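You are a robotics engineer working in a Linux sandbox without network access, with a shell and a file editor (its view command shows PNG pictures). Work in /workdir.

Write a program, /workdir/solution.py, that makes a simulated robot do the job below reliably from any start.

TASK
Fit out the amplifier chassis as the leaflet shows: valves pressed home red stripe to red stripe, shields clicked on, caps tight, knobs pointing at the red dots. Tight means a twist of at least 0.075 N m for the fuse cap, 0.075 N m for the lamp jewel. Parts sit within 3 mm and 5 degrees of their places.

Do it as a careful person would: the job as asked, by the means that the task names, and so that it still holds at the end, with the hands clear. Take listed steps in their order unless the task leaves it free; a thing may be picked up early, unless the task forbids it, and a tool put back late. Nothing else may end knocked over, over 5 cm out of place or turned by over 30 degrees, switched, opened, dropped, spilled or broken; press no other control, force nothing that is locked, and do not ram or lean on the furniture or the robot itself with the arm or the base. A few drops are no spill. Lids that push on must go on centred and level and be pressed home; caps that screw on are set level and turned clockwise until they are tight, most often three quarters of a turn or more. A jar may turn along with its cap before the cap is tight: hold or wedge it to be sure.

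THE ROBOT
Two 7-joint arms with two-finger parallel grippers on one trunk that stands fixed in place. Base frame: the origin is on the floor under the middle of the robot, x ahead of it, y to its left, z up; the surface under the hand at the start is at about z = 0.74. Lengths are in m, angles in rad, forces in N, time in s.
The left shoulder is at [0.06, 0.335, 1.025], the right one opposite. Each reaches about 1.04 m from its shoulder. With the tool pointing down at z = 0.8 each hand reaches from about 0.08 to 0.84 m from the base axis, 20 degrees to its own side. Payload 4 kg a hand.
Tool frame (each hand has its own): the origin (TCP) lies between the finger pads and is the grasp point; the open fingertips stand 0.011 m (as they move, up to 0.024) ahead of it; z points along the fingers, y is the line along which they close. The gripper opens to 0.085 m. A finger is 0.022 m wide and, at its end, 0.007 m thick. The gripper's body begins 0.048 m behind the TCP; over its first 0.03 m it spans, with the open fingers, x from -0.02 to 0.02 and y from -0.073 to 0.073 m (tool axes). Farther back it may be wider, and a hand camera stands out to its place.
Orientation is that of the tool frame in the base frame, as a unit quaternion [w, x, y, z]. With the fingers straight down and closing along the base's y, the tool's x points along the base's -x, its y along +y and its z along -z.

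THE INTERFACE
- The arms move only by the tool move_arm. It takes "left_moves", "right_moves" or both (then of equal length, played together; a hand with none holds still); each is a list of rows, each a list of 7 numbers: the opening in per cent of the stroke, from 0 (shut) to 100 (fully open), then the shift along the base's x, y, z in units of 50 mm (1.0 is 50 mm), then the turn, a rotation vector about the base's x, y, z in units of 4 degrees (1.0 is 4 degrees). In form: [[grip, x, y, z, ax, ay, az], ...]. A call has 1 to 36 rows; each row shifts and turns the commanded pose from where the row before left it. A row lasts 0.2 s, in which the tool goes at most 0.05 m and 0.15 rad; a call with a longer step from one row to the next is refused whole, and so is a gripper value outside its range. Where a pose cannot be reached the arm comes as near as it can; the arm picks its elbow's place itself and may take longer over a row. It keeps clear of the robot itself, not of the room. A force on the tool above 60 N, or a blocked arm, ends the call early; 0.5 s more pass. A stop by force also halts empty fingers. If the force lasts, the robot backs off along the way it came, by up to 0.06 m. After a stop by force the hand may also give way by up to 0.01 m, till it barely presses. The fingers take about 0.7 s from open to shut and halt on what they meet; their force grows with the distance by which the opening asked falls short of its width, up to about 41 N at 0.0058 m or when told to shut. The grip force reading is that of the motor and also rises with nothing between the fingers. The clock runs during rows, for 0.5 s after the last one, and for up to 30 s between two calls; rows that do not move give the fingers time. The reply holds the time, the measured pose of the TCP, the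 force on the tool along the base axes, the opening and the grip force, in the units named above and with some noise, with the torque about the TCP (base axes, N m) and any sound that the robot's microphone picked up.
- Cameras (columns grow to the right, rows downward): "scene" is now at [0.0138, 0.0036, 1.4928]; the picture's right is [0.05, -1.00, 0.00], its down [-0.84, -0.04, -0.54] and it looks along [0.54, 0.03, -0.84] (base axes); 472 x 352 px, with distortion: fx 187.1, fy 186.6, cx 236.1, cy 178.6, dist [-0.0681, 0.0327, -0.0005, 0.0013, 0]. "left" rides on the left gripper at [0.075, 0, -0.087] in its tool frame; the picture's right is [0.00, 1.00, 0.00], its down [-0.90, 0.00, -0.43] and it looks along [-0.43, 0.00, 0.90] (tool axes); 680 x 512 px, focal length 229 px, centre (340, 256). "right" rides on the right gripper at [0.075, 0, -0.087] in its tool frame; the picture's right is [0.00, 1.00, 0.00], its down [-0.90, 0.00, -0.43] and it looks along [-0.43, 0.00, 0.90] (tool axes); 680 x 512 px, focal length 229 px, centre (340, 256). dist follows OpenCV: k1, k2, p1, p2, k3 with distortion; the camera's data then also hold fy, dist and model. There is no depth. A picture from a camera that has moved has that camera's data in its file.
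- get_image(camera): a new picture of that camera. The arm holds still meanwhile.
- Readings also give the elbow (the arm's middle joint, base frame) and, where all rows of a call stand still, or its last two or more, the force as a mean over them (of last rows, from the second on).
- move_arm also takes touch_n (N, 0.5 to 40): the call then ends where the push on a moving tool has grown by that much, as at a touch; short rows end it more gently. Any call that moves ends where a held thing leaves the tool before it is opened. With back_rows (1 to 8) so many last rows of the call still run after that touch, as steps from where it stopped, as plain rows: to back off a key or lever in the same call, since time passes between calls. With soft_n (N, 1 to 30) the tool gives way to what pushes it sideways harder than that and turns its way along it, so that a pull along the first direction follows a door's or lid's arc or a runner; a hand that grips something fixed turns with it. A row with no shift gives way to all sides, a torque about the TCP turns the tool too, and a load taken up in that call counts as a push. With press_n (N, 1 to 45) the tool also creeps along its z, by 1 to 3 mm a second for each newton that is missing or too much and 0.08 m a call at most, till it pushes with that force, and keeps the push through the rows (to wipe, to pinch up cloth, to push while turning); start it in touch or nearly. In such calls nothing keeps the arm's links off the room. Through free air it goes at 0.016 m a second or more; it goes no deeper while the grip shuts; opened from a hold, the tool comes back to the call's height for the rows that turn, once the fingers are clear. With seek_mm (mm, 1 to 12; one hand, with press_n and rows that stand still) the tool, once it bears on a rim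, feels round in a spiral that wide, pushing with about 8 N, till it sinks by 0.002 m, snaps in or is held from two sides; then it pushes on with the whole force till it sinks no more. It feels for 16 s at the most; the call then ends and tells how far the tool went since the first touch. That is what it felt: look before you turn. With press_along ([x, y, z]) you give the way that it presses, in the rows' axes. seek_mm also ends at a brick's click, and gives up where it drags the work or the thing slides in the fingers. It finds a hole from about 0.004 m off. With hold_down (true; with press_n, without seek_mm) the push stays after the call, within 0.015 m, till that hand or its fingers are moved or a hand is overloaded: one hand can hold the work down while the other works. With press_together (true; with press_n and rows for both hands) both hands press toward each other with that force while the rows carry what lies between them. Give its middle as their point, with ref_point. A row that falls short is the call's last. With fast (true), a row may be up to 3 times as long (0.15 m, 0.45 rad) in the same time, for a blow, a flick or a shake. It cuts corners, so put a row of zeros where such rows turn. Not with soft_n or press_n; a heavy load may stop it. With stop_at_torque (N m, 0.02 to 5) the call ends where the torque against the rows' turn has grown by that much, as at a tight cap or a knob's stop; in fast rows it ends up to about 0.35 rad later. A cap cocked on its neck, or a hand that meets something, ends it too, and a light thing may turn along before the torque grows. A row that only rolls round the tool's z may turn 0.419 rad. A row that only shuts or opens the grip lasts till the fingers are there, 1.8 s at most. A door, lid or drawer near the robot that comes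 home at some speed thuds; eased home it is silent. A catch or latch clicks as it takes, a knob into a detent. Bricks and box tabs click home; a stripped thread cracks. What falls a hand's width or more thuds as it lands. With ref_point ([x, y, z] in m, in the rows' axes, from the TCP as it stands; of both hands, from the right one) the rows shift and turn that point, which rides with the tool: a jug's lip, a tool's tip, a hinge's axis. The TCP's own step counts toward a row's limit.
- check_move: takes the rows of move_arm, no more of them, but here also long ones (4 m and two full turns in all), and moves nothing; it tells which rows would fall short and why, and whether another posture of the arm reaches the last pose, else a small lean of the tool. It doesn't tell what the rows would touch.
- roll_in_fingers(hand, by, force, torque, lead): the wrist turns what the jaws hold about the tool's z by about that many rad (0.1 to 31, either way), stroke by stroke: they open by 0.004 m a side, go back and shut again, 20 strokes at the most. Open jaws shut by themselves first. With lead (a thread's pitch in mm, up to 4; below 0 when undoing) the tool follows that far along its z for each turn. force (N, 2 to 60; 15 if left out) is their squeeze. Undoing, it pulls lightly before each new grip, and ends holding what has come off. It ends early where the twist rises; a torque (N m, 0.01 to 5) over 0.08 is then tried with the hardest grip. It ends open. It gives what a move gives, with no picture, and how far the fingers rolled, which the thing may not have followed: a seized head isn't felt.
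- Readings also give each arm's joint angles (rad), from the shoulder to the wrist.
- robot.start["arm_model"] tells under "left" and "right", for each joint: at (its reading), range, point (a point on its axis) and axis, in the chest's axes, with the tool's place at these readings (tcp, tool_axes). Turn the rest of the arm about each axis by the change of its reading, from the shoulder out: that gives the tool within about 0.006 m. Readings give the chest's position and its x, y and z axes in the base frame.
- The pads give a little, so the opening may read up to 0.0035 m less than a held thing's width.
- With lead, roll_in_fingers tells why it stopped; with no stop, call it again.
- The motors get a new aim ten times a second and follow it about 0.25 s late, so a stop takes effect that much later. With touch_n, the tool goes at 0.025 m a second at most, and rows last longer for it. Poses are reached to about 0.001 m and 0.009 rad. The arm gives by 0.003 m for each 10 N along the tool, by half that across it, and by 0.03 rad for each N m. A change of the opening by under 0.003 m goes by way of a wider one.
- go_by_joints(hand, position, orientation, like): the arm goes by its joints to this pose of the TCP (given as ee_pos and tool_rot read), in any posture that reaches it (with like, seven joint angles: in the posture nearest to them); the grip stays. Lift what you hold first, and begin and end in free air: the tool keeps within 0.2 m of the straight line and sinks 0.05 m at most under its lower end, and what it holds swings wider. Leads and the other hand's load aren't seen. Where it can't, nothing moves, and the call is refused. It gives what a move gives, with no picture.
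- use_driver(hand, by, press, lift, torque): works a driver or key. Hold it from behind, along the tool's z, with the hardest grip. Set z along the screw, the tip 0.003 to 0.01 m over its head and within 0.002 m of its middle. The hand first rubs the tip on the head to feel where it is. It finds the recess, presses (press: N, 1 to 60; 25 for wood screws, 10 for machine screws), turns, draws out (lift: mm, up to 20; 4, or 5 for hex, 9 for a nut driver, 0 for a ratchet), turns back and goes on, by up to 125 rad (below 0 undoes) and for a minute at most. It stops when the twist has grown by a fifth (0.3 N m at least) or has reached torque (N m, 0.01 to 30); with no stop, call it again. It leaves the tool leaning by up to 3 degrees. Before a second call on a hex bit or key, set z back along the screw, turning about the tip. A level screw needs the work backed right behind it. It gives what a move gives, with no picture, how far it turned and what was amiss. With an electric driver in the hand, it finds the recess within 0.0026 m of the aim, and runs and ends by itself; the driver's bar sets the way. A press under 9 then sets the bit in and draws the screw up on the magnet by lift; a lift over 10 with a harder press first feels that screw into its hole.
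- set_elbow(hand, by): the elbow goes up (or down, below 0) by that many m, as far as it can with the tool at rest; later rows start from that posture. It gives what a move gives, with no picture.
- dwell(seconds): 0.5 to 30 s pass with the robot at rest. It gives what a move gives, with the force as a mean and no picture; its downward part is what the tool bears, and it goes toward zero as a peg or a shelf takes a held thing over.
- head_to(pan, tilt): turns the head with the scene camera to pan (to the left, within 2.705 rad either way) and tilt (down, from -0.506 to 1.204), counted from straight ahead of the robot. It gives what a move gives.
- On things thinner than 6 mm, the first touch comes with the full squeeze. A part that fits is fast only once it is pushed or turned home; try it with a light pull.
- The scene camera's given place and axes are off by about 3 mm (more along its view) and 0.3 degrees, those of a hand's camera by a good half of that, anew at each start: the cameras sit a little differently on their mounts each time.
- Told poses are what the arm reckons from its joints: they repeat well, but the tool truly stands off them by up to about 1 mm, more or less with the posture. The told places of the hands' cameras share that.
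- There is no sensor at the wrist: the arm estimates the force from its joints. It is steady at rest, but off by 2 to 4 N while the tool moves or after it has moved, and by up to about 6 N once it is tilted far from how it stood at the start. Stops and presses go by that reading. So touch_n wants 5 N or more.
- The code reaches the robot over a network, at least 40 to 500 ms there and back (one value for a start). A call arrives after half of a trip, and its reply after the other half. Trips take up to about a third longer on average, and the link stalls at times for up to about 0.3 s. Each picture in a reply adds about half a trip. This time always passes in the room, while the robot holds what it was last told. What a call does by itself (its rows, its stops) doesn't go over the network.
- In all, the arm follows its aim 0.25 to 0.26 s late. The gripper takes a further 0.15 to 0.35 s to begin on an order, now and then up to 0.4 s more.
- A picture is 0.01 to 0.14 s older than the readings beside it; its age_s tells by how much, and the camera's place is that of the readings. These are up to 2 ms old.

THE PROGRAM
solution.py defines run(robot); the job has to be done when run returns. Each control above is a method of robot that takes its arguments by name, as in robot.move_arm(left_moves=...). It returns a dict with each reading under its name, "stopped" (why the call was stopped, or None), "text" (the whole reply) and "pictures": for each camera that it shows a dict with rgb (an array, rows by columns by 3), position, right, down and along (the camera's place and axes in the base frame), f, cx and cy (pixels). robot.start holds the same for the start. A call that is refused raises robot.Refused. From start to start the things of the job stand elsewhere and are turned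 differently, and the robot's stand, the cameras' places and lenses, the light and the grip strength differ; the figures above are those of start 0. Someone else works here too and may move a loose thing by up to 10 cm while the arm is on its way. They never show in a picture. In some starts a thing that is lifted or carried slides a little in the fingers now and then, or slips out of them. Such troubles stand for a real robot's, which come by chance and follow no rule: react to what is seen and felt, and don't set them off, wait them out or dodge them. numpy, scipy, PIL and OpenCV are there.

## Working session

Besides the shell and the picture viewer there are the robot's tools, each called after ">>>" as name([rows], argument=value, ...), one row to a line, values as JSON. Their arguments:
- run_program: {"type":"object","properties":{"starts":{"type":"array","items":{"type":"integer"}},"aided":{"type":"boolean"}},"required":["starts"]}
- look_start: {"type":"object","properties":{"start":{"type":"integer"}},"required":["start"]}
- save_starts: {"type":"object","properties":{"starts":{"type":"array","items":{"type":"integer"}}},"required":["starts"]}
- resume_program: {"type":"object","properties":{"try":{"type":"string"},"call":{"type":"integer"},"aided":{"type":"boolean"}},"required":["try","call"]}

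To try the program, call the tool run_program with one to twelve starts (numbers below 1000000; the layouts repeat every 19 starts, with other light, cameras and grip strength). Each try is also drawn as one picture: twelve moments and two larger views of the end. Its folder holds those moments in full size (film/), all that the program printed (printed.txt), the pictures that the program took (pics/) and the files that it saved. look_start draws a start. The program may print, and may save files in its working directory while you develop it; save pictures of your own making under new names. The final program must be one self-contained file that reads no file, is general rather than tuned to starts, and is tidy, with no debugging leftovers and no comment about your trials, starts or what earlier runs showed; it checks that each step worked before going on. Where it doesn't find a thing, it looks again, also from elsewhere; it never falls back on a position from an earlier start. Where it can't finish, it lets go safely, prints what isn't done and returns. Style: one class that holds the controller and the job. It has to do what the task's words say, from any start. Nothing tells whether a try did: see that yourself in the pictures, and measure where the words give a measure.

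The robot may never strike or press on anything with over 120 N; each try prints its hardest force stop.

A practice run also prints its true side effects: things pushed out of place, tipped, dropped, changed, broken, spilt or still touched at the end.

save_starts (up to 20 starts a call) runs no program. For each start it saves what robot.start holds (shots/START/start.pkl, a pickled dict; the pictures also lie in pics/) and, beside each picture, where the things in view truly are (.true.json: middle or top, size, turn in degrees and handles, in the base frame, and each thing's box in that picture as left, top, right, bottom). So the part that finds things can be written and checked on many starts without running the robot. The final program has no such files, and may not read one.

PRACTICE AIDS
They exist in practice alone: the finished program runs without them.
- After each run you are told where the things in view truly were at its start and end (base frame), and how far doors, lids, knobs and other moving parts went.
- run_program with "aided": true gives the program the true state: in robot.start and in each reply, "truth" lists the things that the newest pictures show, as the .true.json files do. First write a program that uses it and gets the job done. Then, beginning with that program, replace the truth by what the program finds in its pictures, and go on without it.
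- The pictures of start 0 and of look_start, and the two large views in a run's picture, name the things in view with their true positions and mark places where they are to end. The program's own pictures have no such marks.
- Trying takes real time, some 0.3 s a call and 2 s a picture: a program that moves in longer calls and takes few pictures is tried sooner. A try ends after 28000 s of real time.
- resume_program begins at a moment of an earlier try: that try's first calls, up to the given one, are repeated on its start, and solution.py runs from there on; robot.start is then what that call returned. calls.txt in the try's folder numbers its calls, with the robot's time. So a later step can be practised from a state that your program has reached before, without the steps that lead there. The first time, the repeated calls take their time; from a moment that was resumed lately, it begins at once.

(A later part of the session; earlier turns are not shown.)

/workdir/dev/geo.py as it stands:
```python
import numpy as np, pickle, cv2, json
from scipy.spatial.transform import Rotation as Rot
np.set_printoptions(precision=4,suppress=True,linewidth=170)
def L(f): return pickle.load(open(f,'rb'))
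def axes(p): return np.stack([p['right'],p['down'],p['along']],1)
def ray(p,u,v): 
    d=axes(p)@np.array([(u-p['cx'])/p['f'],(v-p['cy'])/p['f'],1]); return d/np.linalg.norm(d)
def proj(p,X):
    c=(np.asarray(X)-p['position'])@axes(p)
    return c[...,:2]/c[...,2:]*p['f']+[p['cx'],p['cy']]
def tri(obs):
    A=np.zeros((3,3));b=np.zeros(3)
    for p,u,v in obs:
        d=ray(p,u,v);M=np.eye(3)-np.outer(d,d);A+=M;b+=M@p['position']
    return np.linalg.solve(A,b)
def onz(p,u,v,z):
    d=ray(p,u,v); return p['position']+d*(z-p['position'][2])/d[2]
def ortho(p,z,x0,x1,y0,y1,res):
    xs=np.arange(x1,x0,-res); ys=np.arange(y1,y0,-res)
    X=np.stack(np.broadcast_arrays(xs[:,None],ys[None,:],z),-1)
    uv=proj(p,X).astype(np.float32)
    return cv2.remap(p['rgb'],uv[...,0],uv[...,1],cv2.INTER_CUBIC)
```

View /workdir/v/a.png

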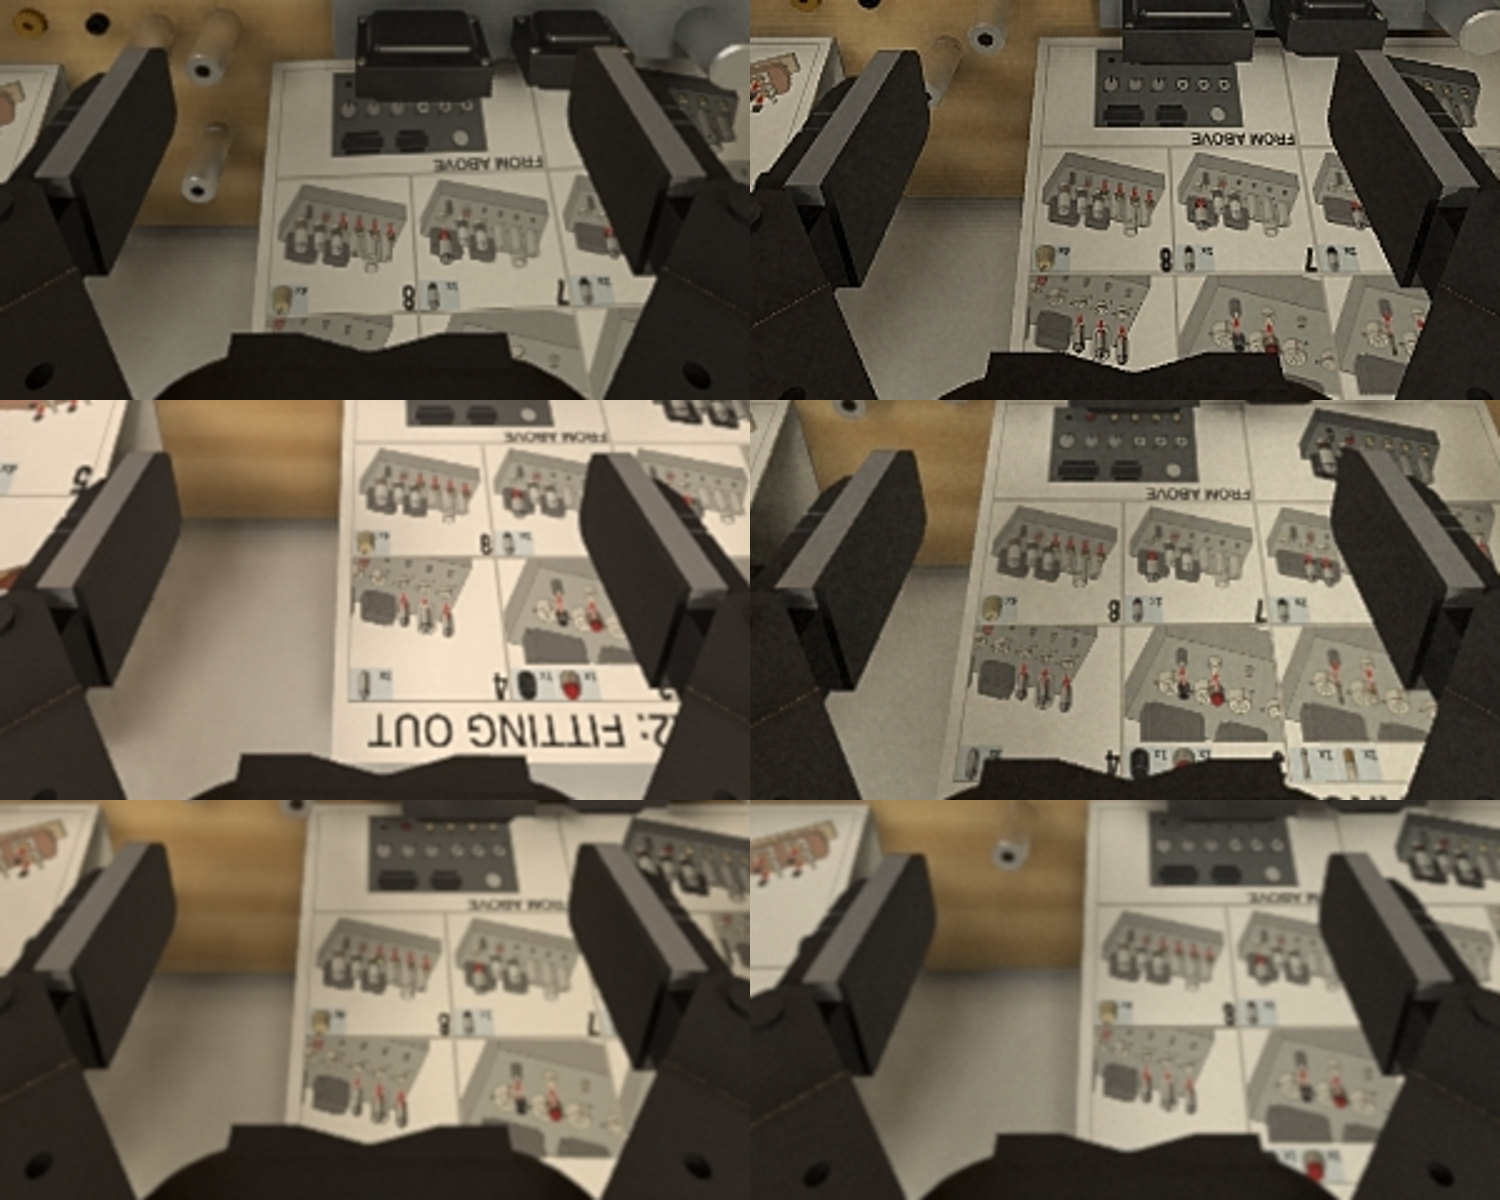

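View /workdir/v/b.png

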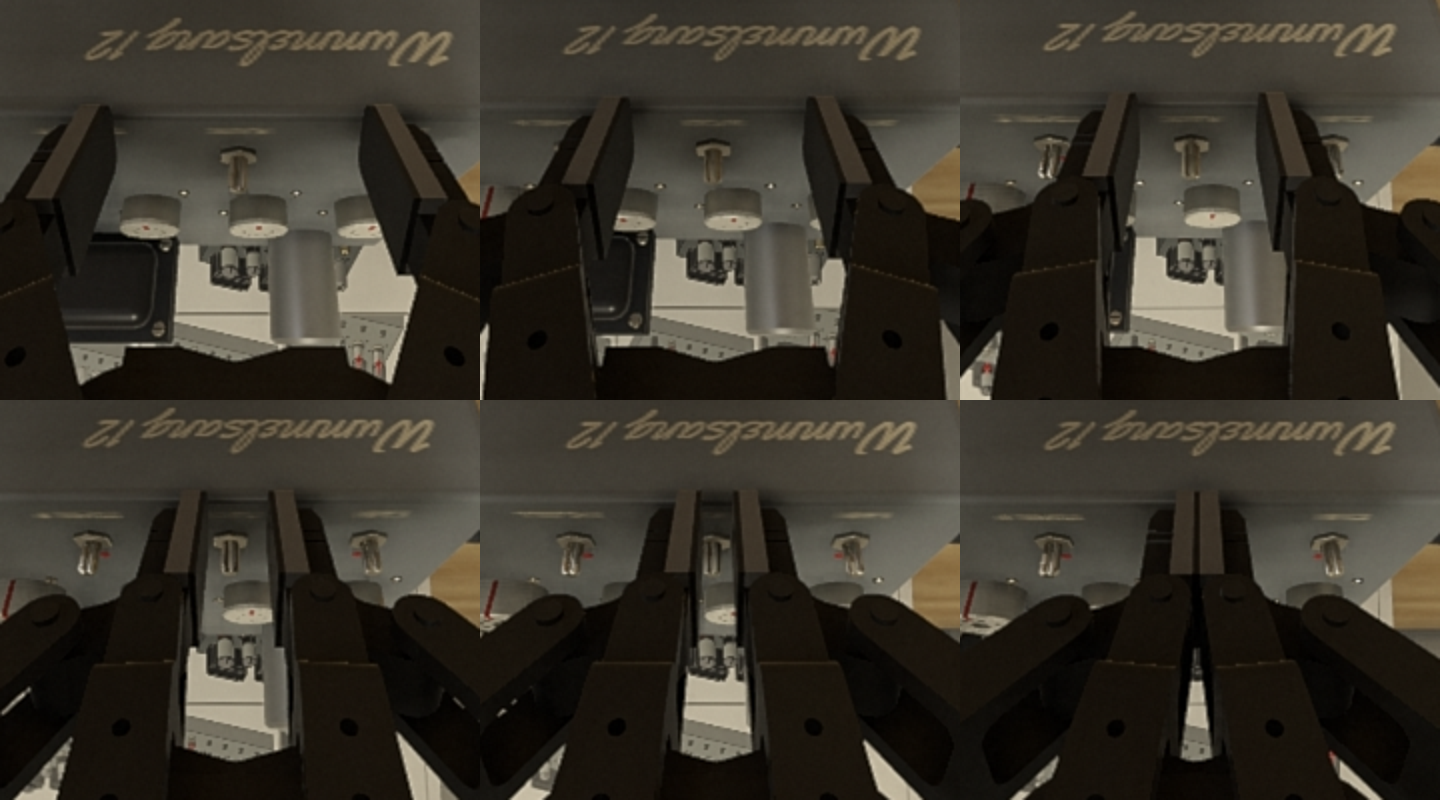

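```bash
cd /workdir; cat > /tmp/t.py <<'EOF'
import sys; sys.path.insert(0,'/workdir/dev')
from geo import *
from PIL import Image
a=L('runs/003_start0/ch1.pkl'); b=L('runs/003_start0/ch2.pkl')
T=[]
for p,x,y,z in [(a,.515,.079,.8065),(b,.5145,-.069,.8103),(a,.457,.071,.8067),(b,.457,-.0715,.803),(b,.457,-.124,.815),(b,.457,-.021,.8067)]:
    im=ortho(p,z,x-.02,x+.02,y-.02,y+.02,0.0001)[:400,:400].copy()
    for k in range(0,400,50): im[k,:8]=(0,255,0); im[:8,k]=(0,255,0)
    im[200,::6]=(0,255,0); im[::6,200]=(0,255,0)
    T.append(im)
Image.fromarray(np.vstack([np.hstack(T[:3]),np.hstack(T[3:])])).save('v/a.png')
EOF
python3 /tmp/t.py
```

```text
(no output)
```

View /workdir/v/a.png

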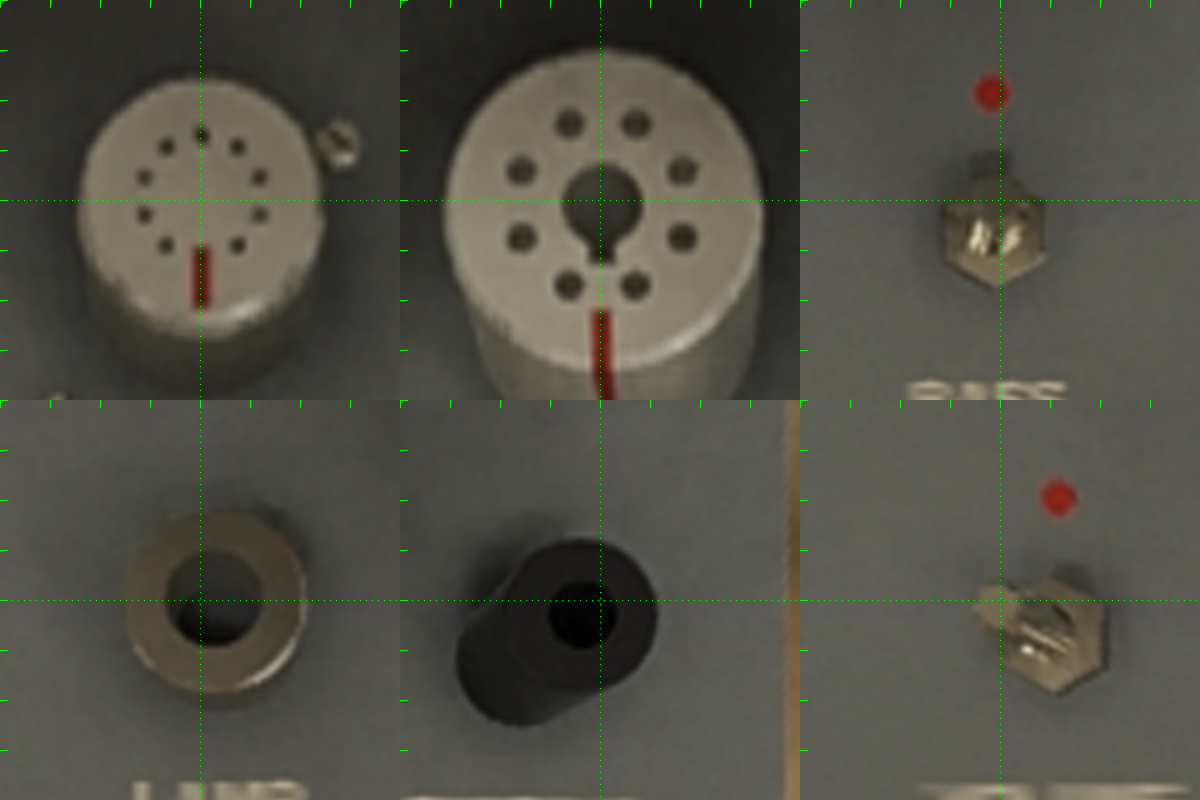

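View /workdir/v/c.png

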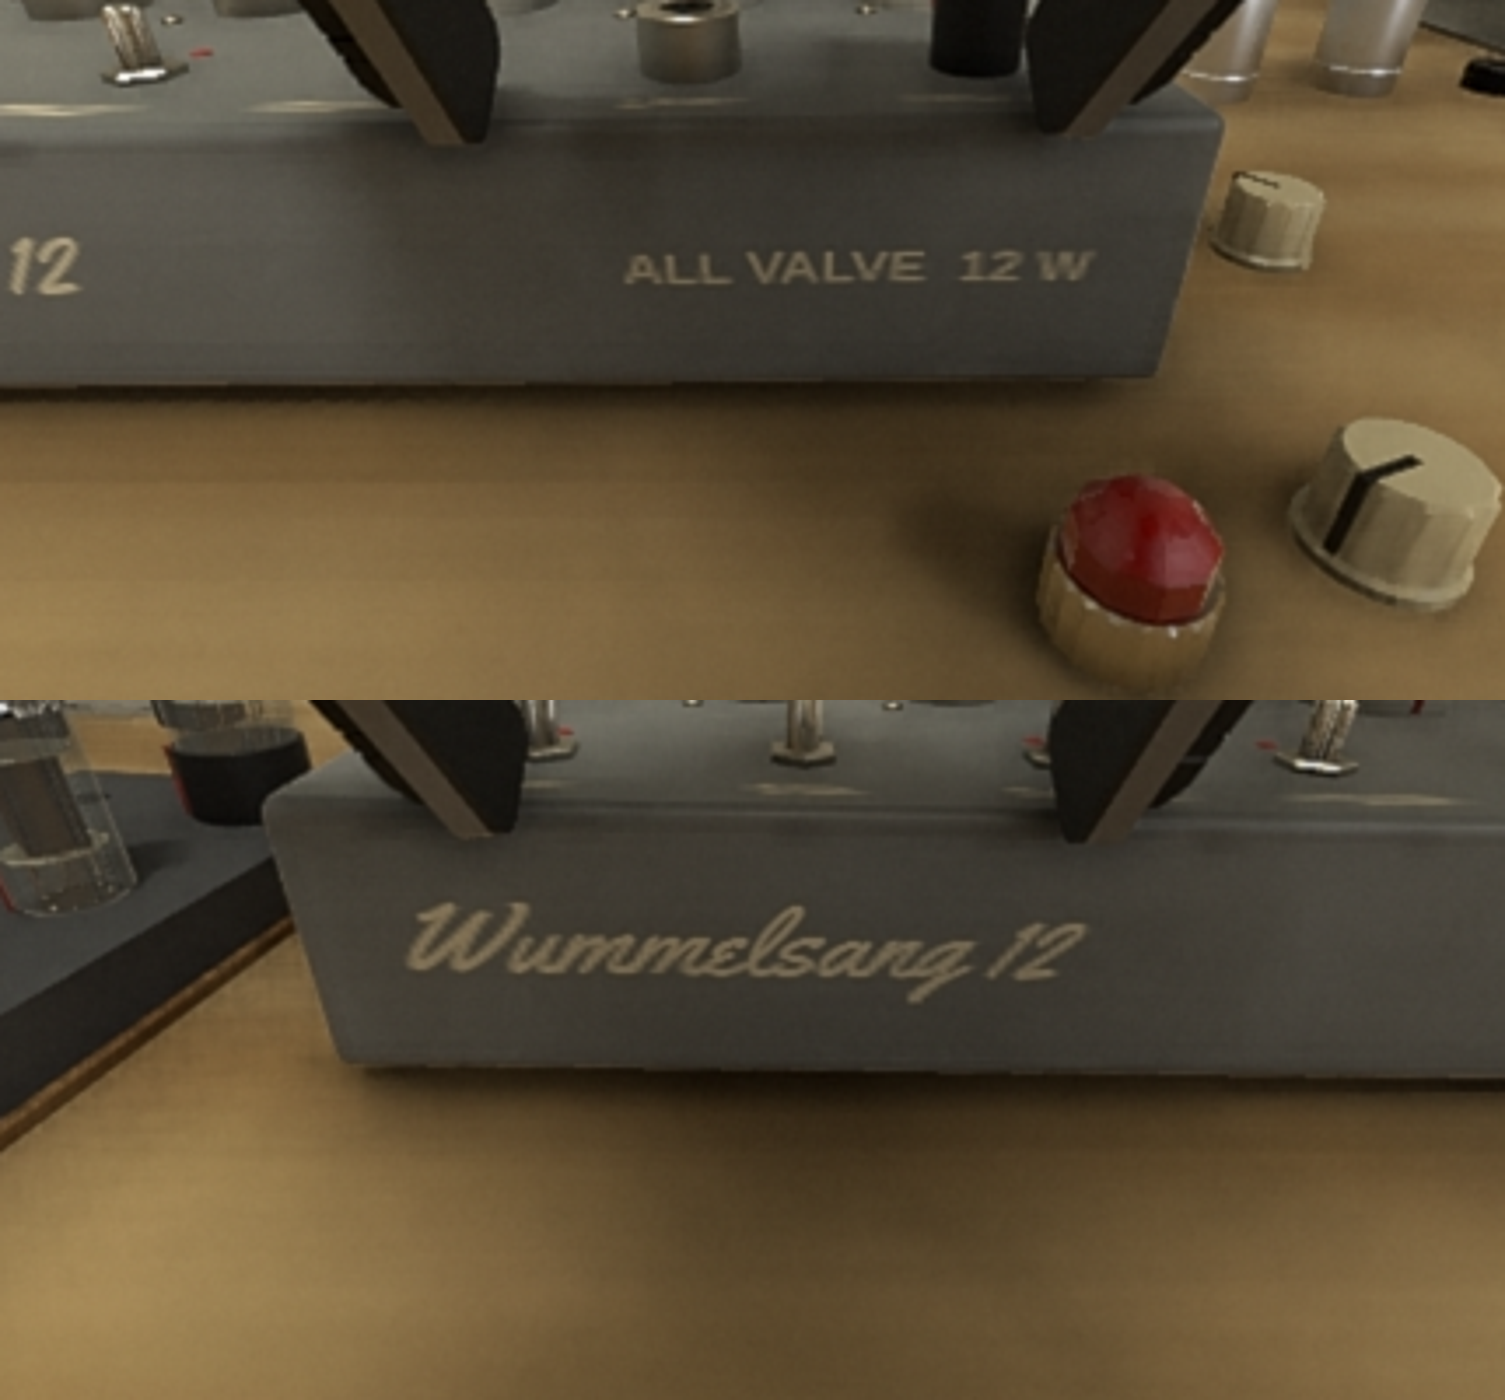

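```bash
cd /workdir; cat > dev/chas.py <<'EOF'
import numpy as np, cv2
from scipy.spatial.transform import Rotation as Rot
MM=1e-3
def rz(a): return Rot.from_rotvec([0,0,np.radians(a)]).as_matrix()
class View:
    def __init__(s,p,mount=None):
        s.rgb=p['rgb'].astype(np.float32); s.f=np.array([p['f'],p.get('fy',p['f'])]); s.c=np.array([p['cx'],p['cy']]); s.dist=p.get('dist')
        s.p=np.array(p['position'],float); A=np.stack([p['right'],p['down'],p['along']],1)
        s.R=Rot.from_matrix(A).as_matrix(); s.p0,s.R0=s.p,s.R
        if mount is not None: s.remount(mount)
    def remount(s,m):
        s.p=s.p0+s.R0@m[:3]; s.R=s.R0@Rot.from_rotvec(m[3:]).as_matrix(); return s
    def project(s,X):
        c=(np.asarray(X)-s.p)@s.R; q=c[...,:2]/np.maximum(c[...,2:],1e-3)
        if s.dist is not None:
            k1,k2,p1,p2,k3=s.dist; x,y=q[...,0],q[...,1]; r=x*x+y*y; g=1+r*(k1+r*(k2+r*k3))
            q=np.stack([x*g+2*p1*x*y+p2*(r+2*x*x),y*g+p1*(r+2*y*y)+2*p2*x*y],-1)
        return q*s.f+s.c-0.5
    def sample(s,X,img=None):
        uv=s.project(X).astype(np.float32)
        return cv2.remap(s.rgb if img is None else img,uv[...,0],uv[...,1],cv2.INTER_LINEAR)
    def ray(s,uv):
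        q=(np.asarray(uv)+.5-s.c)/s.f
        return np.concatenate([q,np.ones_like(q[...,:1])],-1)@s.R.T
def grid(o,R,nx,ny,res):
    a=np.arange(-nx,nx+1)*res; b=np.arange(-ny,ny+1)*res
    return o+a[:,None,None]*R[:,0]+b[None,:,None]*R[:,1]
SOCK=[(.126,.0115,.0123),(.080,.0115,.0123),(.034,.0115,.0123),(-.016,.015,.016),(-.068,.015,.016),(-.122,.015,.016)]
def coarse(v,z=0.808):
    res=.002; o=np.array([.58,0,z]); im=v.sample(grid(o,np.eye(3),200,280,res)).mean(2)
    g=grid(np.zeros(3),np.eye(3),40,90,res); best=(-1,)
    for yaw in np.arange(-30,30.1,1.5):
        q=g@rz(yaw); t=np.zeros(q.shape[:2],np.float32)
        for y,_,r in SOCK: t+=np.clip((r-np.hypot(q[...,0],q[...,1]-y))/res+.5,0,1)
        m=((abs(q[...,0]+.005)<.03)&(abs(q[...,1])<.15)).astype(np.float32)
        sc=np.nan_to_num(cv2.matchTemplate(im,t,cv2.TM_CCOEFF_NORMED,mask=m),posinf=0,neginf=0); sc[sc>1]=0
        i,j=np.unravel_index(sc.argmax(),sc.shape)
        if sc[i,j]>best[0]: best=(sc[i,j],o+[(i+40-200)*res,(j+90-280)*res,0],yaw)
    return best
EOF
cat > /tmp/t.py <<'EOF'
import sys,time; sys.path.insert(0,'/workdir/dev')
from geo import L
from chas import *
np.set_printoptions(precision=3,suppress=True)
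for i in range(19):
    s=L(f'shots/{i}/start.pkl'); t=time.time()
    print(i,[ (round(float(b[0]),2),b[1][:2],float(b[2])) for b in (coarse(View(s['pictures'][c])) for c in ('scene','left','right'))],round(time.time()-t,1))
EOF
python3 /tmp/t.py | sed 's/array//g'
```

```text
0 [(0.92, ([ 0.514, -0.004]), 0.0), (0.87, ([0.514, 0.   ]), 0.0), (0.86, ([ 0.516, -0.002]), 0.0)] 2.6
1 [(0.9, ([0.512, 0.052]), 0.0), (0.66, ([0.514, 0.044]), 0.0), (0.8, ([0.516, 0.05 ]), 0.0)] 2.9
2 [(0.9, ([0.414, 0.002]), 0.0), (0.79, ([ 0.414, -0.004]), 0.0), (0.86, ([0.414, 0.002]), 0.0)] 2.9
3 [(0.91, ([ 0.464, -0.052]), 0.0), (0.8, ([ 0.464, -0.052]), 0.0), (0.86, ([ 0.464, -0.05 ]), 0.0)] 2.6
4 [(0.91, ([0.464, 0.   ]), 0.0), (0.75, ([ 0.462, -0.006]), 0.0), (0.83, ([0.466, 0.002]), 0.0)] 2.5
5 [(0.91, ([ 0.51 , -0.006]), 0.0), (0.74, ([ 0.516, -0.008]), 0.0), (0.87, ([ 0.516, -0.002]), 0.0)] 2.7
6 [(0.88, ([ 0.466, -0.004]), 0.0), (0.85, ([ 0.468, -0.004]), 0.0), (0.89, ([ 0.466, -0.002]), 0.0)] 2.6
7 [(0.9, ([ 0.466, -0.01 ]), 0.0), (0.86, ([ 0.466, -0.002]), 0.0), (0.9, ([ 0.468, -0.002]), 0.0)] 2.6
8 [(0.91, ([ 0.414, -0.05 ]), 0.0), (0.73, ([ 0.414, -0.052]), 0.0), (0.87, ([ 0.412, -0.052]), 0.0)] 2.9
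9 [(0.89, ([ 0.516, -0.006]), 0.0), (0.87, ([ 0.514, -0.004]), 0.0), (0.8, ([0.516, 0.   ]), 0.0)] 2.5
10 [(0.92, ([ 0.518, -0.002]), 0.0), (0.75, ([ 0.516, -0.004]), 0.0), (0.88, ([0.514, 0.002]), 0.0)] 2.8
11 [(0.91, ([ 0.47 , -0.052]), 0.0), (0.74, ([ 0.46 , -0.052]), 0.0), (0.86, ([ 0.46 , -0.052]), 0.0)] 2.8
12 [(0.93, ([ 0.464, -0.102]), 0.0), (0.72, ([ 0.466, -0.102]), 0.0), (0.85, ([ 0.462, -0.104]), 0.0)] 2.7
13 [(0.9, ([ 0.52 , -0.002]), 0.0), (0.8, ([ 0.518, -0.004]), 0.0), (0.88, ([0.518, 0.002]), 0.0)] 2.5
14 [(0.9, ([0.514, 0.106]), 0.0), (0.81, ([0.516, 0.098]), 0.0), (0.81, ([0.516, 0.098]), 0.0)] 2.5
15 [(0.89, ([ 0.46 , -0.004]), 0.0), (0.74, ([0.466, 0.   ]), 0.0), (0.88, ([ 0.466, -0.002]), 0.0)] 2.7
16 [(0.89, ([0.512, 0.102]), 0.0), (0.83, ([0.516, 0.096]), 0.0), (0.89, ([0.516, 0.098]), 0.0)] 2.5
17 [(0.89, ([0.618, 0.   ]), 1.5), (0.83, ([0.614, 0.002]), 0.0), (0.85, ([0.614, 0.002]), 0.0)] 2.5
18 [(0.88, ([ 0.672, -0.05 ]), 1.5), (0.5, ([ 0.664, -0.05 ]), 0.0), (0.45, ([ 0.446, -0.144]), 0.0)] 2.5
```

```bash
cd /workdir; df -h . | tail -1; cat > /tmp/t.py <<'EOF'
import sys; sys.path.insert(0,'/workdir/dev')
from geo import *
a=L('runs/003_start0/leaf1.pkl'); b=L('runs/003_start0/leaf3.pkl')
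f=lambda p,u,v:(p,680-u/2.2-.5,512-v/2.2-.5)
for n,u,v in [('leaf TL',(458,449),(114,215)),('leaf TR',(1212,447),(977,215)),('tr big front L',(1143,1042),(616,808)),('tr small front L',(826,1066),(299,829)),('cap',(592,1110),(88,805)),('shield',(1319,814),(1057,617))]:
    print(n,tri([f(a,*u),f(b,*v)]))
print('leaf BL',onz(*f(a,404,1107),.74),'BR',onz(*f(b,990,810),.74),'ped BR',onz(*f(a,229,908),.74),'ped foot',onz(*f(a,346,792),.74),'uke BL',onz(*f(b,1346,812),.74),'uke foot',onz(*f(b,1111,602),.74))
for u in [(616,808),(929,808),(632,736),(908,738),(299,829),(565,832),(355,755),(558,765)]: print(u,onz(*f(b,*u),.856))
from PIL import Image
s=L('shots/0/start.pkl')
ims=[ortho(s['pictures'][h],.74,.25,.85,-.55,.6,.001) for h in ('left','right')]
Image.fromarray(np.vstack(ims)).save('v/a.png')
EOF
python3 /tmp/t.py
```

```text
/dev/vda        252G  1.5G   80G   2% /
leaf TL [0.7807 0.2158 1.0053]
leaf TR [ 0.7948 -0.2044  1.0054]
tr big front L [ 0.5875 -0.054   0.8517]
tr small front L [0.5856 0.0383 0.8443]
cap [0.5845 0.1049 0.8435]
shield [ 0.729  -0.2701  0.8053]
leaf BL [0.633  0.2106 0.74  ] BR [ 0.6514 -0.2145  0.74  ] ped BR [0.7224 0.3734 0.74  ] ped foot [0.8143 0.3714 0.74  ] uke BL [ 0.651  -0.3965  0.74  ] uke foot [ 0.8428 -0.396   0.74  ]
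(616, 808) [ 0.5721 -0.0551  0.856 ]
(929, 808) [ 0.5725 -0.1381  0.856 ]
(632, 736) [ 0.5962 -0.0545  0.856 ]
(908, 738) [ 0.5958 -0.139   0.856 ]
(299, 829) [0.566  0.0244 0.856 ]
(565, 832) [ 0.5655 -0.0437  0.856 ]
(355, 755) [0.5888 0.0257 0.856 ]
(558, 765) [ 0.5856 -0.0353  0.856 ]
```

View /workdir/v/a.png

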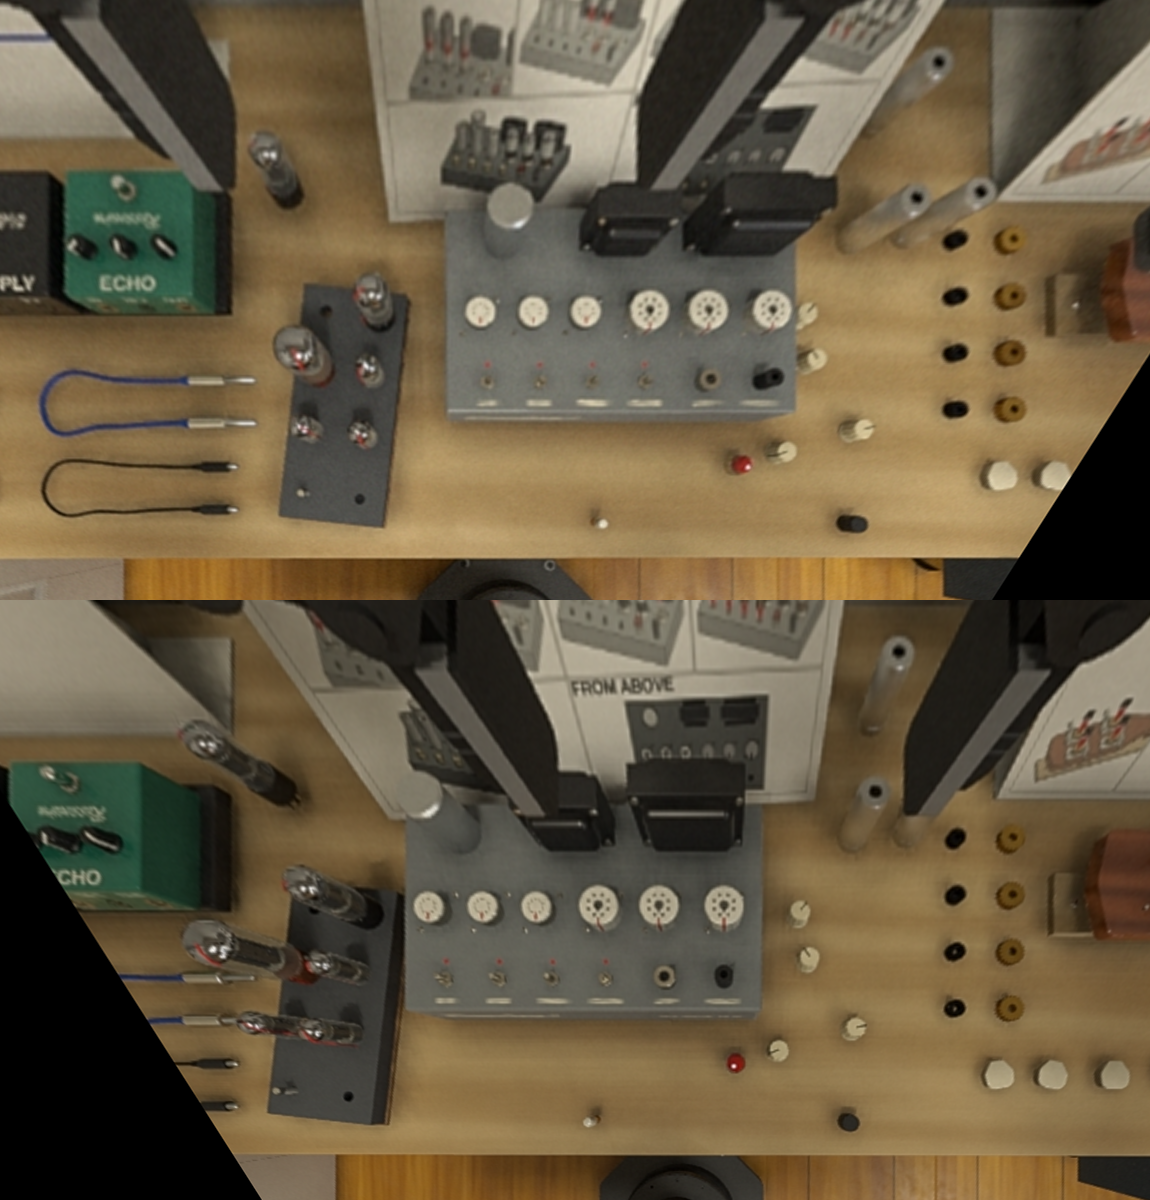

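```bash
cd /workdir; cat > dev/base.py <<'EOF'
import numpy as np, pickle, time, sys, json
sys.path.insert(0,'/workdir/dev')
from scipy.spatial.transform import Rotation as Rot
from chas import *
np.set_printoptions(precision=4,suppress=True,linewidth=170)
DOWN = np.diag([-1.0, 1.0, -1.0])
SG={'left':1,'right':-1}
def ry(a): return Rot.from_rotvec([0,np.radians(a),0]).as_matrix()
def rx(a): return Rot.from_rotvec([np.radians(a),0,0]).as_matrix()
def wrap(a): return (a+180)%360-180
class B:
    def __init__(s, robot):
        s.r=robot; s.last=robot.start; s.grip={h:min(100,robot.start[h+'_gripper_width']/0.085*100) for h in SG}; s.log=[]
        s.cmd={h:s.pose(h) for h in SG}
    def pose(s,h):
        q=s.last[h+'_tool_rot']
        return np.array(s.last[h+'_ee_pos']), Rot.from_quat([q[1],q[2],q[3],q[0]]).as_matrix()
    def split(s,h,R,near=None):
        z=R[:,2]; ax=np.cross([0,0,-1],z); n=np.linalg.norm(ax)
        lean=ax/max(n,1e-9)*np.arctan2(n,-z[2])
        M=Rot.from_rotvec(-lean).as_matrix()@R@DOWN.T
        y=np.degrees(np.arctan2(M[1,0],M[0,0]))
        if near is None:
            p=s.cmd[h][0]; az=np.degrees(np.arctan2(p[1]-SG[h]*.335,p[0]-.06))
            near=az+SG[h]*(180-np.degrees(s.last[h+'_joint angles'][6]))
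        return lean, near+wrap(y-near)
    def rows(s,h,p=None,yaw=None,lean=None,grip=None,step=0.045,astep=0.14):
        p0,R0=s.cmd[h]; l0,y0=s.split(h,R0)
        p=p0 if p is None else np.array(p,float)
        if lean is None: lean=l0 if yaw is None else np.zeros(3)
        lean=np.array(lean,float)
        if yaw is None: yaw=y0
        n=max(1,int(np.ceil(max(np.linalg.norm(p-p0)/step,(np.linalg.norm(lean-l0)+np.radians(abs(yaw-y0)))/astep))))
        if grip is not None: s.grip[h]=grip
        out=[]; Rp=R0
        for k in range(1,n+1):
            R=Rot.from_rotvec(l0+(lean-l0)*k/n).as_matrix()@rz(y0+(yaw-y0)*k/n)@DOWN
            out.append([float(s.grip[h])]+list(map(float,(p-p0)/n/0.05))+list(map(float,Rot.from_matrix(R@Rp.T).as_rotvec(degrees=True)/4))); Rp=R
        return out
    def move(s,h,rows,**k):
        for i in range(0,len(rows),36):
            rr=rows[i:i+36]
            s.last=s.r.move_arm(**{h+'_moves':rr},**k)
            p,R=s.cmd[h]
            for r in rr: p=p+np.array(r[1:4])*.05; R=Rot.from_rotvec(np.array(r[4:])*4,degrees=True).as_matrix()@R
            s.cmd[h]=p,R
            pm,Rm=s.pose(h)
            if s.last['stopped'] or np.linalg.norm(pm-p)>.004 or Rot.from_matrix(R@Rm.T).magnitude()>.04 or 'press_n' in k:
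                print('  resync',h,s.last['stopped'],pm-p,[ (a,b) for a,b in s.last.items() if 'short' in a]); s.cmd[h]=pm,Rm
            if s.last['stopped']: break
        return s.last
    def go(s,h,p=None,yaw=None,lean=None,grip=None,step=0.045,astep=0.14,settle=1,**k):
        r=s.rows(h,p,yaw,lean,grip,step,astep)
        return s.move(h,r+[[float(s.grip[h]),0,0,0,0,0,0]]*settle,**k)
    def by(s,h,d,**k): return s.go(h,s.cmd[h][0]+np.array(d),**k)
    def hold(s,h,grip=None,n=1,**k):
        if grip is not None: s.grip[h]=grip
        return s.move(h,[[float(s.grip[h]),0,0,0,0,0,0]]*n,**k)
    def pic(s,h,name=None):
        r=s.r.get_image(camera=h)
        p=r['pictures'][h]
        p['width']=s.last.get(h+'_gripper_width'); p['truth']=r.get('truth'); p['hand']=h; p['name']=name
        if h in SG: p['tcp'],p['R']=s.pose(h)
        pickle.dump(p,open(f'{name}.pkl','wb'))
        return p
    def show(s,h,t=''):
        l=s.last; p,R=s.pose(h); le,y=s.split(h,R)
        print(t,'t',l['clock'],p,np.round(np.degrees(le[:2]),2),round(y,2),'F',l[h+'_ft_force'],'T',l[h+'_ft_torque'],'w',l[h+'_gripper_width'],l[h+'_grasp_force'],l['stopped'] or '')
    def extra(s):
        print('    >',[l for l in s.last['text'].split('\n') if not l.startswith(('left_','right_','chest','head','clock'))])
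EOF
cat > dev/e3.py <<'EOF'
import sys; sys.path.insert(0,'/workdir/dev')
from base import *
def run(robot):
    b=B(robot)
    o=coarse(View(robot.start['pictures']['scene']))[1]; o[2]=0
    pickle.dump(o,open('origin.pk','wb'))
    def lo(h,p,yaw):
        az=np.degrees(np.arctan2(SG[h]*p[1]-.335,p[0]-.06))
        return SG[h]*max(yaw,az+10)
    b.go('right',[0.35,-0.45,1.05],-60)
    for h in SG:
        g=SG[h]
        b.go(h,o+[-.03,0,1.0],0)
        for k,(x,y,yaw) in enumerate([(-.02,0,0),(-.02,0,90),(-.02,0,180),(-.02,.07,0),(-.02,-.07,0)]):
            b.go(h,o+[x,g*y,.885],g*yaw,settle=2); b.pic(h,f'cal_{h}{k}')
        for k,(x,y,yaw) in enumerate([(-.08,0,0),(-.08,.1,0),(-.08,.2,0),(.04,.2,0),(.04,.3,0),(-.08,.3,0),(-.15,.33,90),(-.05,.33,90),(.05,.33,90),(.13,.32,90),(.05,.42,90),(-.1,.42,90),(-.1,.24,270),(.05,.24,270)]):
            p=o+[x,g*y,.92]
            b.go(h,p,lo(h,p,yaw)); b.pic(h,f'sur_{h}{k}')
        b.go(h,[0.35,g*0.45,1.05],g*200)
    r=robot.get_image(camera='scene'); print(r.keys())
    b.pic('scene','scene')
EOF
cp dev/e3.py solution.py
```

```text
(no output)
```

>>> run_program(starts=[0,1,2,3], aided=true)

```text
start 0: the program ran to its end; ended at 118 s after 83 calls; force stops 0; side effects: none; picture: runs/005_start0/film.png
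truly, at the start (base frame, m): fuse middle [0.36, 0.288, 0.76], turned -96.0 degrees; pilot bulb middle [0.331, 0.006, 0.753], turned -172.0 degrees; fuse cap middle [0.329, -0.244, 0.749], turned -155.0 degrees; lamp jewel middle [0.387, -0.133, 0.751], turned 12.0 degrees; small valve middle [0.471, 0.223, 0.782], turned -131.0 degrees; small valve middle [0.419, 0.281, 0.782], turned -36.0 degrees; small valve middle [0.413, 0.23, 0.782], turned -76.0 degrees; valve shield middle [0.728, -0.268, 0.773], turned -94.0 degrees; valve shield middle [0.617, -0.303, 0.773], turned 28.0 degrees; valve shield middle [0.612, -0.249, 0.773], turned 105.0 degrees; power valve middle [0.65, 0.306, 0.781], turned -165.0 degrees; power valve middle [0.528, 0.217, 0.787], turned -151.0 degrees; rectifier valve middle [0.476, 0.275, 0.794], turned -71.0 degrees; amplifier knob middle [0.489, -0.204, 0.748], turned -55.0 degrees; amplifier knob middle [0.534, -0.195, 0.748], turned -132.0 degrees; amplifier knob middle [0.422, -0.249, 0.748], turned -169.0 degrees
truly, at the end (base frame, m): fuse middle [0.36, 0.288, 0.76], turned -96.0 degrees; pilot bulb middle [0.331, 0.006, 0.753], turned -172.0 degrees; fuse cap middle [0.329, -0.244, 0.749], turned -155.0 degrees; lamp jewel middle [0.387, -0.133, 0.751], turned 12.0 degrees; small valve middle [0.471, 0.223, 0.782], turned -131.0 degrees; small valve middle [0.419, 0.281, 0.782], turned -36.0 degrees; small valve middle [0.413, 0.23, 0.782], turned -76.0 degrees; valve shield middle [0.728, -0.268, 0.773], turned -94.0 degrees; valve shield middle [0.617, -0.303, 0.773], turned 28.0 degrees; valve shield middle [0.612, -0.249, 0.773], turned 105.0 degrees; power valve middle [0.65, 0.306, 0.781], turned -165.0 degrees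; power valve middle [0.528, 0.217, 0.787], turned -151.0 degrees; rectifier valve middle [0.476, 0.275, 0.794], turned -71.0 degrees; amplifier knob middle [0.489, -0.204, 0.748], turned -55.0 degrees; amplifier knob middle [0.534, -0.195, 0.748], turned -132.0 degrees; amplifier knob middle [0.422, -0.249, 0.748], turned -169.0 degrees
dict_keys(['stopped', 'text', 'taken', 'truth', 'pictures'])

start 1: the program ran to its end; ended at 146 s after 84 calls; force stops 0; side effects: none; picture: runs/005_start1/film.png
truly, at the start (base frame, m): fuse middle [0.413, 0.322, 0.76], turned -96.0 degrees; pilot bulb middle [0.356, 0.273, 0.753], turned 149.0 degrees; fuse cap middle [0.437, -0.18, 0.749], turned 176.0 degrees; lamp jewel middle [0.348, -0.042, 0.751], turned -131.0 degrees; small valve middle [0.524, 0.259, 0.782], turned -131.0 degrees; small valve middle [0.449, 0.412, 0.769], turned 25.0 degrees; small valve middle [0.418, 0.206, 0.75], turned 145.0 degrees; valve shield middle [0.612, -0.19, 0.773], turned 95.0 degrees; valve shield middle [0.664, -0.244, 0.773], turned 19.0 degrees; valve shield middle [0.555, -0.158, 0.773], turned -92.0 degrees; power valve middle [0.658, 0.307, 0.781], turned -53.0 degrees; power valve middle [0.582, 0.253, 0.787], turned -151.0 degrees; rectifier valve middle [0.53, 0.311, 0.794], turned -71.0 degrees; amplifier knob middle [0.401, -0.08, 0.748], turned -18.0 degrees; amplifier knob middle [0.552, -0.259, 0.748], turned -167.0 degrees; amplifier knob middle [0.351, -0.089, 0.748], turned -44.0 degrees
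truly, at the end (base frame, m): fuse middle [0.413, 0.322, 0.76], turned -96.0 degrees; pilot bulb middle [0.356, 0.273, 0.753], turned 149.0 degrees; fuse cap middle [0.437, -0.18, 0.749], turned 176.0 degrees; lamp jewel middle [0.348, -0.042, 0.751], turned -131.0 degrees; small valve middle [0.524, 0.259, 0.782], turned -131.0 degrees; small valve middle [0.449, 0.412, 0.769], turned 25.0 degrees; small valve middle [0.418, 0.206, 0.75], turned 145.0 degrees; valve shield middle [0.612, -0.19, 0.773], turned 95.0 degrees; valve shield middle [0.664, -0.244, 0.773], turned 19.0 degrees; valve shield middle [0.555, -0.158, 0.773], turned -92.0 degrees; power valve middle [0.658, 0.307, 0.781], turned -53.0 degrees; power valve middle [0.582, 0.253, 0.787], turned -151.0 degrees; rectifier valve middle [0.53, 0.311, 0.794], turned -71.0 degrees; amplifier knob middle [0.401, -0.08, 0.748], turned -18.0 degrees; amplifier knob middle [0.552, -0.259, 0.748], turned -167.0 degrees; amplifier knob middle [0.351, -0.089, 0.748], turned -44.0 degrees
dict_keys(['stopped', 'text', 'taken', 'truth', 'pictures'])

start 2: the program ran to its end; ended at 122 s after 83 calls; force stops 0; side effects: none; picture: runs/005_start2/film.png
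truly, at the start (base frame, m): fuse middle [0.325, 0.266, 0.76], turned -90.0 degrees; pilot bulb middle [0.276, 0.204, 0.745], turned -92.0 degrees; fuse cap middle [0.284, -0.095, 0.749], turned -84.0 degrees; lamp jewel middle [0.291, -0.264, 0.751], turned -1.0 degrees; small valve middle [0.448, 0.179, 0.769], turned -2.0 degrees; small valve middle [0.401, 0.365, 0.769], turned -86.0 degrees; small valve middle [0.384, 0.214, 0.782], turned -70.0 degrees; valve shield middle [0.505, -0.184, 0.773], turned -91.0 degrees; valve shield middle [0.516, -0.301, 0.773], turned 90.0 degrees; valve shield middle [0.47, -0.239, 0.773], turned -89.0 degrees; power valve middle [0.64, 0.244, 0.781], turned 95.0 degrees; power valve middle [0.5, 0.214, 0.787], turned -145.0 degrees; rectifier valve middle [0.436, 0.316, 0.757], turned -92.0 degrees; amplifier knob middle [0.405, -0.225, 0.748], turned 114.0 degrees; amplifier knob middle [0.306, -0.212, 0.748], turned -144.0 degrees; amplifier knob middle [0.35, -0.224, 0.748], turned -8.0 degrees
truly, at the end (base frame, m): fuse middle [0.325, 0.266, 0.76], turned -90.0 degrees; pilot bulb middle [0.276, 0.204, 0.745], turned -92.0 degrees; fuse cap middle [0.284, -0.095, 0.749], turned -84.0 degrees; lamp jewel middle [0.291, -0.264, 0.751], turned -1.0 degrees; small valve middle [0.448, 0.179, 0.769], turned -2.0 degrees; small valve middle [0.401, 0.365, 0.769], turned -86.0 degrees; small valve middle [0.384, 0.214, 0.782], turned -70.0 degrees; valve shield middle [0.505, -0.184, 0.773], turned -91.0 degrees; valve shield middle [0.516, -0.301, 0.773], turned 90.0 degrees; valve shield middle [0.47, -0.239, 0.773], turned -89.0 degrees; power valve middle [0.64, 0.244, 0.781], turned 95.0 degrees; power valve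 middle [0.5, 0.214, 0.787], turned -145.0 degrees; rectifier valve middle [0.436, 0.316, 0.757], turned -92.0 degrees; amplifier knob middle [0.405, -0.225, 0.748], turned 114.0 degrees; amplifier knob middle [0.306, -0.212, 0.748], turned -144.0 degrees; amplifier knob middle [0.35, -0.224, 0.748], turned -8.0 degrees
dict_keys(['stopped', 'text', 'taken', 'truth', 'pictures'])

start 3: the program ran to its end; ended at 101 s after 83 calls; force stops 0; side effects: none; picture: runs/005_start3/film.png
truly, at the start (base frame, m): fuse middle [0.34, 0.211, 0.76], turned -90.0 degrees; pilot bulb middle [0.328, 0.259, 0.745], turned -160.0 degrees; fuse cap middle [0.31, -0.181, 0.749], turned 154.0 degrees; lamp jewel middle [0.33, -0.026, 0.751], turned -141.0 degrees; small valve middle [0.456, 0.158, 0.782], turned -125.0 degrees; small valve middle [0.371, 0.246, 0.769], turned 110.0 degrees; small valve middle [0.398, 0.159, 0.782], turned -70.0 degrees; valve shield middle [0.513, -0.284, 0.773], turned -101.0 degrees; valve shield middle [0.572, -0.357, 0.773], turned -77.0 degrees; valve shield middle [0.559, -0.278, 0.773], turned -176.0 degrees; power valve middle [0.631, 0.235, 0.781], turned -94.0 degrees; power valve middle [0.514, 0.158, 0.787], turned -145.0 degrees; rectifier valve middle [0.426, 0.278, 0.758], turned 110.0 degrees; amplifier knob middle [0.418, -0.269, 0.748], turned -66.0 degrees; amplifier knob middle [0.467, -0.309, 0.748], turned 96.0 degrees; amplifier knob middle [0.368, -0.245, 0.748], turned -13.0 degrees
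truly, at the end (base frame, m): fuse middle [0.34, 0.211, 0.76], turned -90.0 degrees; pilot bulb middle [0.328, 0.259, 0.745], turned -160.0 degrees; fuse cap middle [0.31, -0.181, 0.749], turned 154.0 degrees; lamp jewel middle [0.33, -0.026, 0.751], turned -141.0 degrees; small valve middle [0.456, 0.158, 0.782], turned -125.0 degrees; small valve middle [0.371, 0.246, 0.769], turned 110.0 degrees; small valve middle [0.398, 0.159, 0.782], turned -70.0 degrees; valve shield middle [0.513, -0.284, 0.773], turned -101.0 degrees; valve shield middle [0.572, -0.357, 0.773], turned -77.0 degrees; valve shield middle [0.559, -0.278, 0.773], turned -176.0 degrees; power valve middle [0.631, 0.235, 0.781], turned -94.0 degrees; power valve middle [0.514, 0.158, 0.787], turned -145.0 degrees; rectifier valve middle [0.426, 0.278, 0.758], turned 110.0 degrees; amplifier knob middle [0.418, -0.269, 0.748], turned -66.0 degrees; amplifier knob middle [0.467, -0.309, 0.748], turned 96.0 degrees; amplifier knob middle [0.368, -0.245, 0.748], turned -13.0 degrees
dict_keys(['stopped', 'text', 'taken', 'truth', 'pictures'])
```

```bash
cd /workdir; ls runs
```

```text
002_start5
003_start0
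004_start0
005_start0
005_start1
005_start2
005_start3
```

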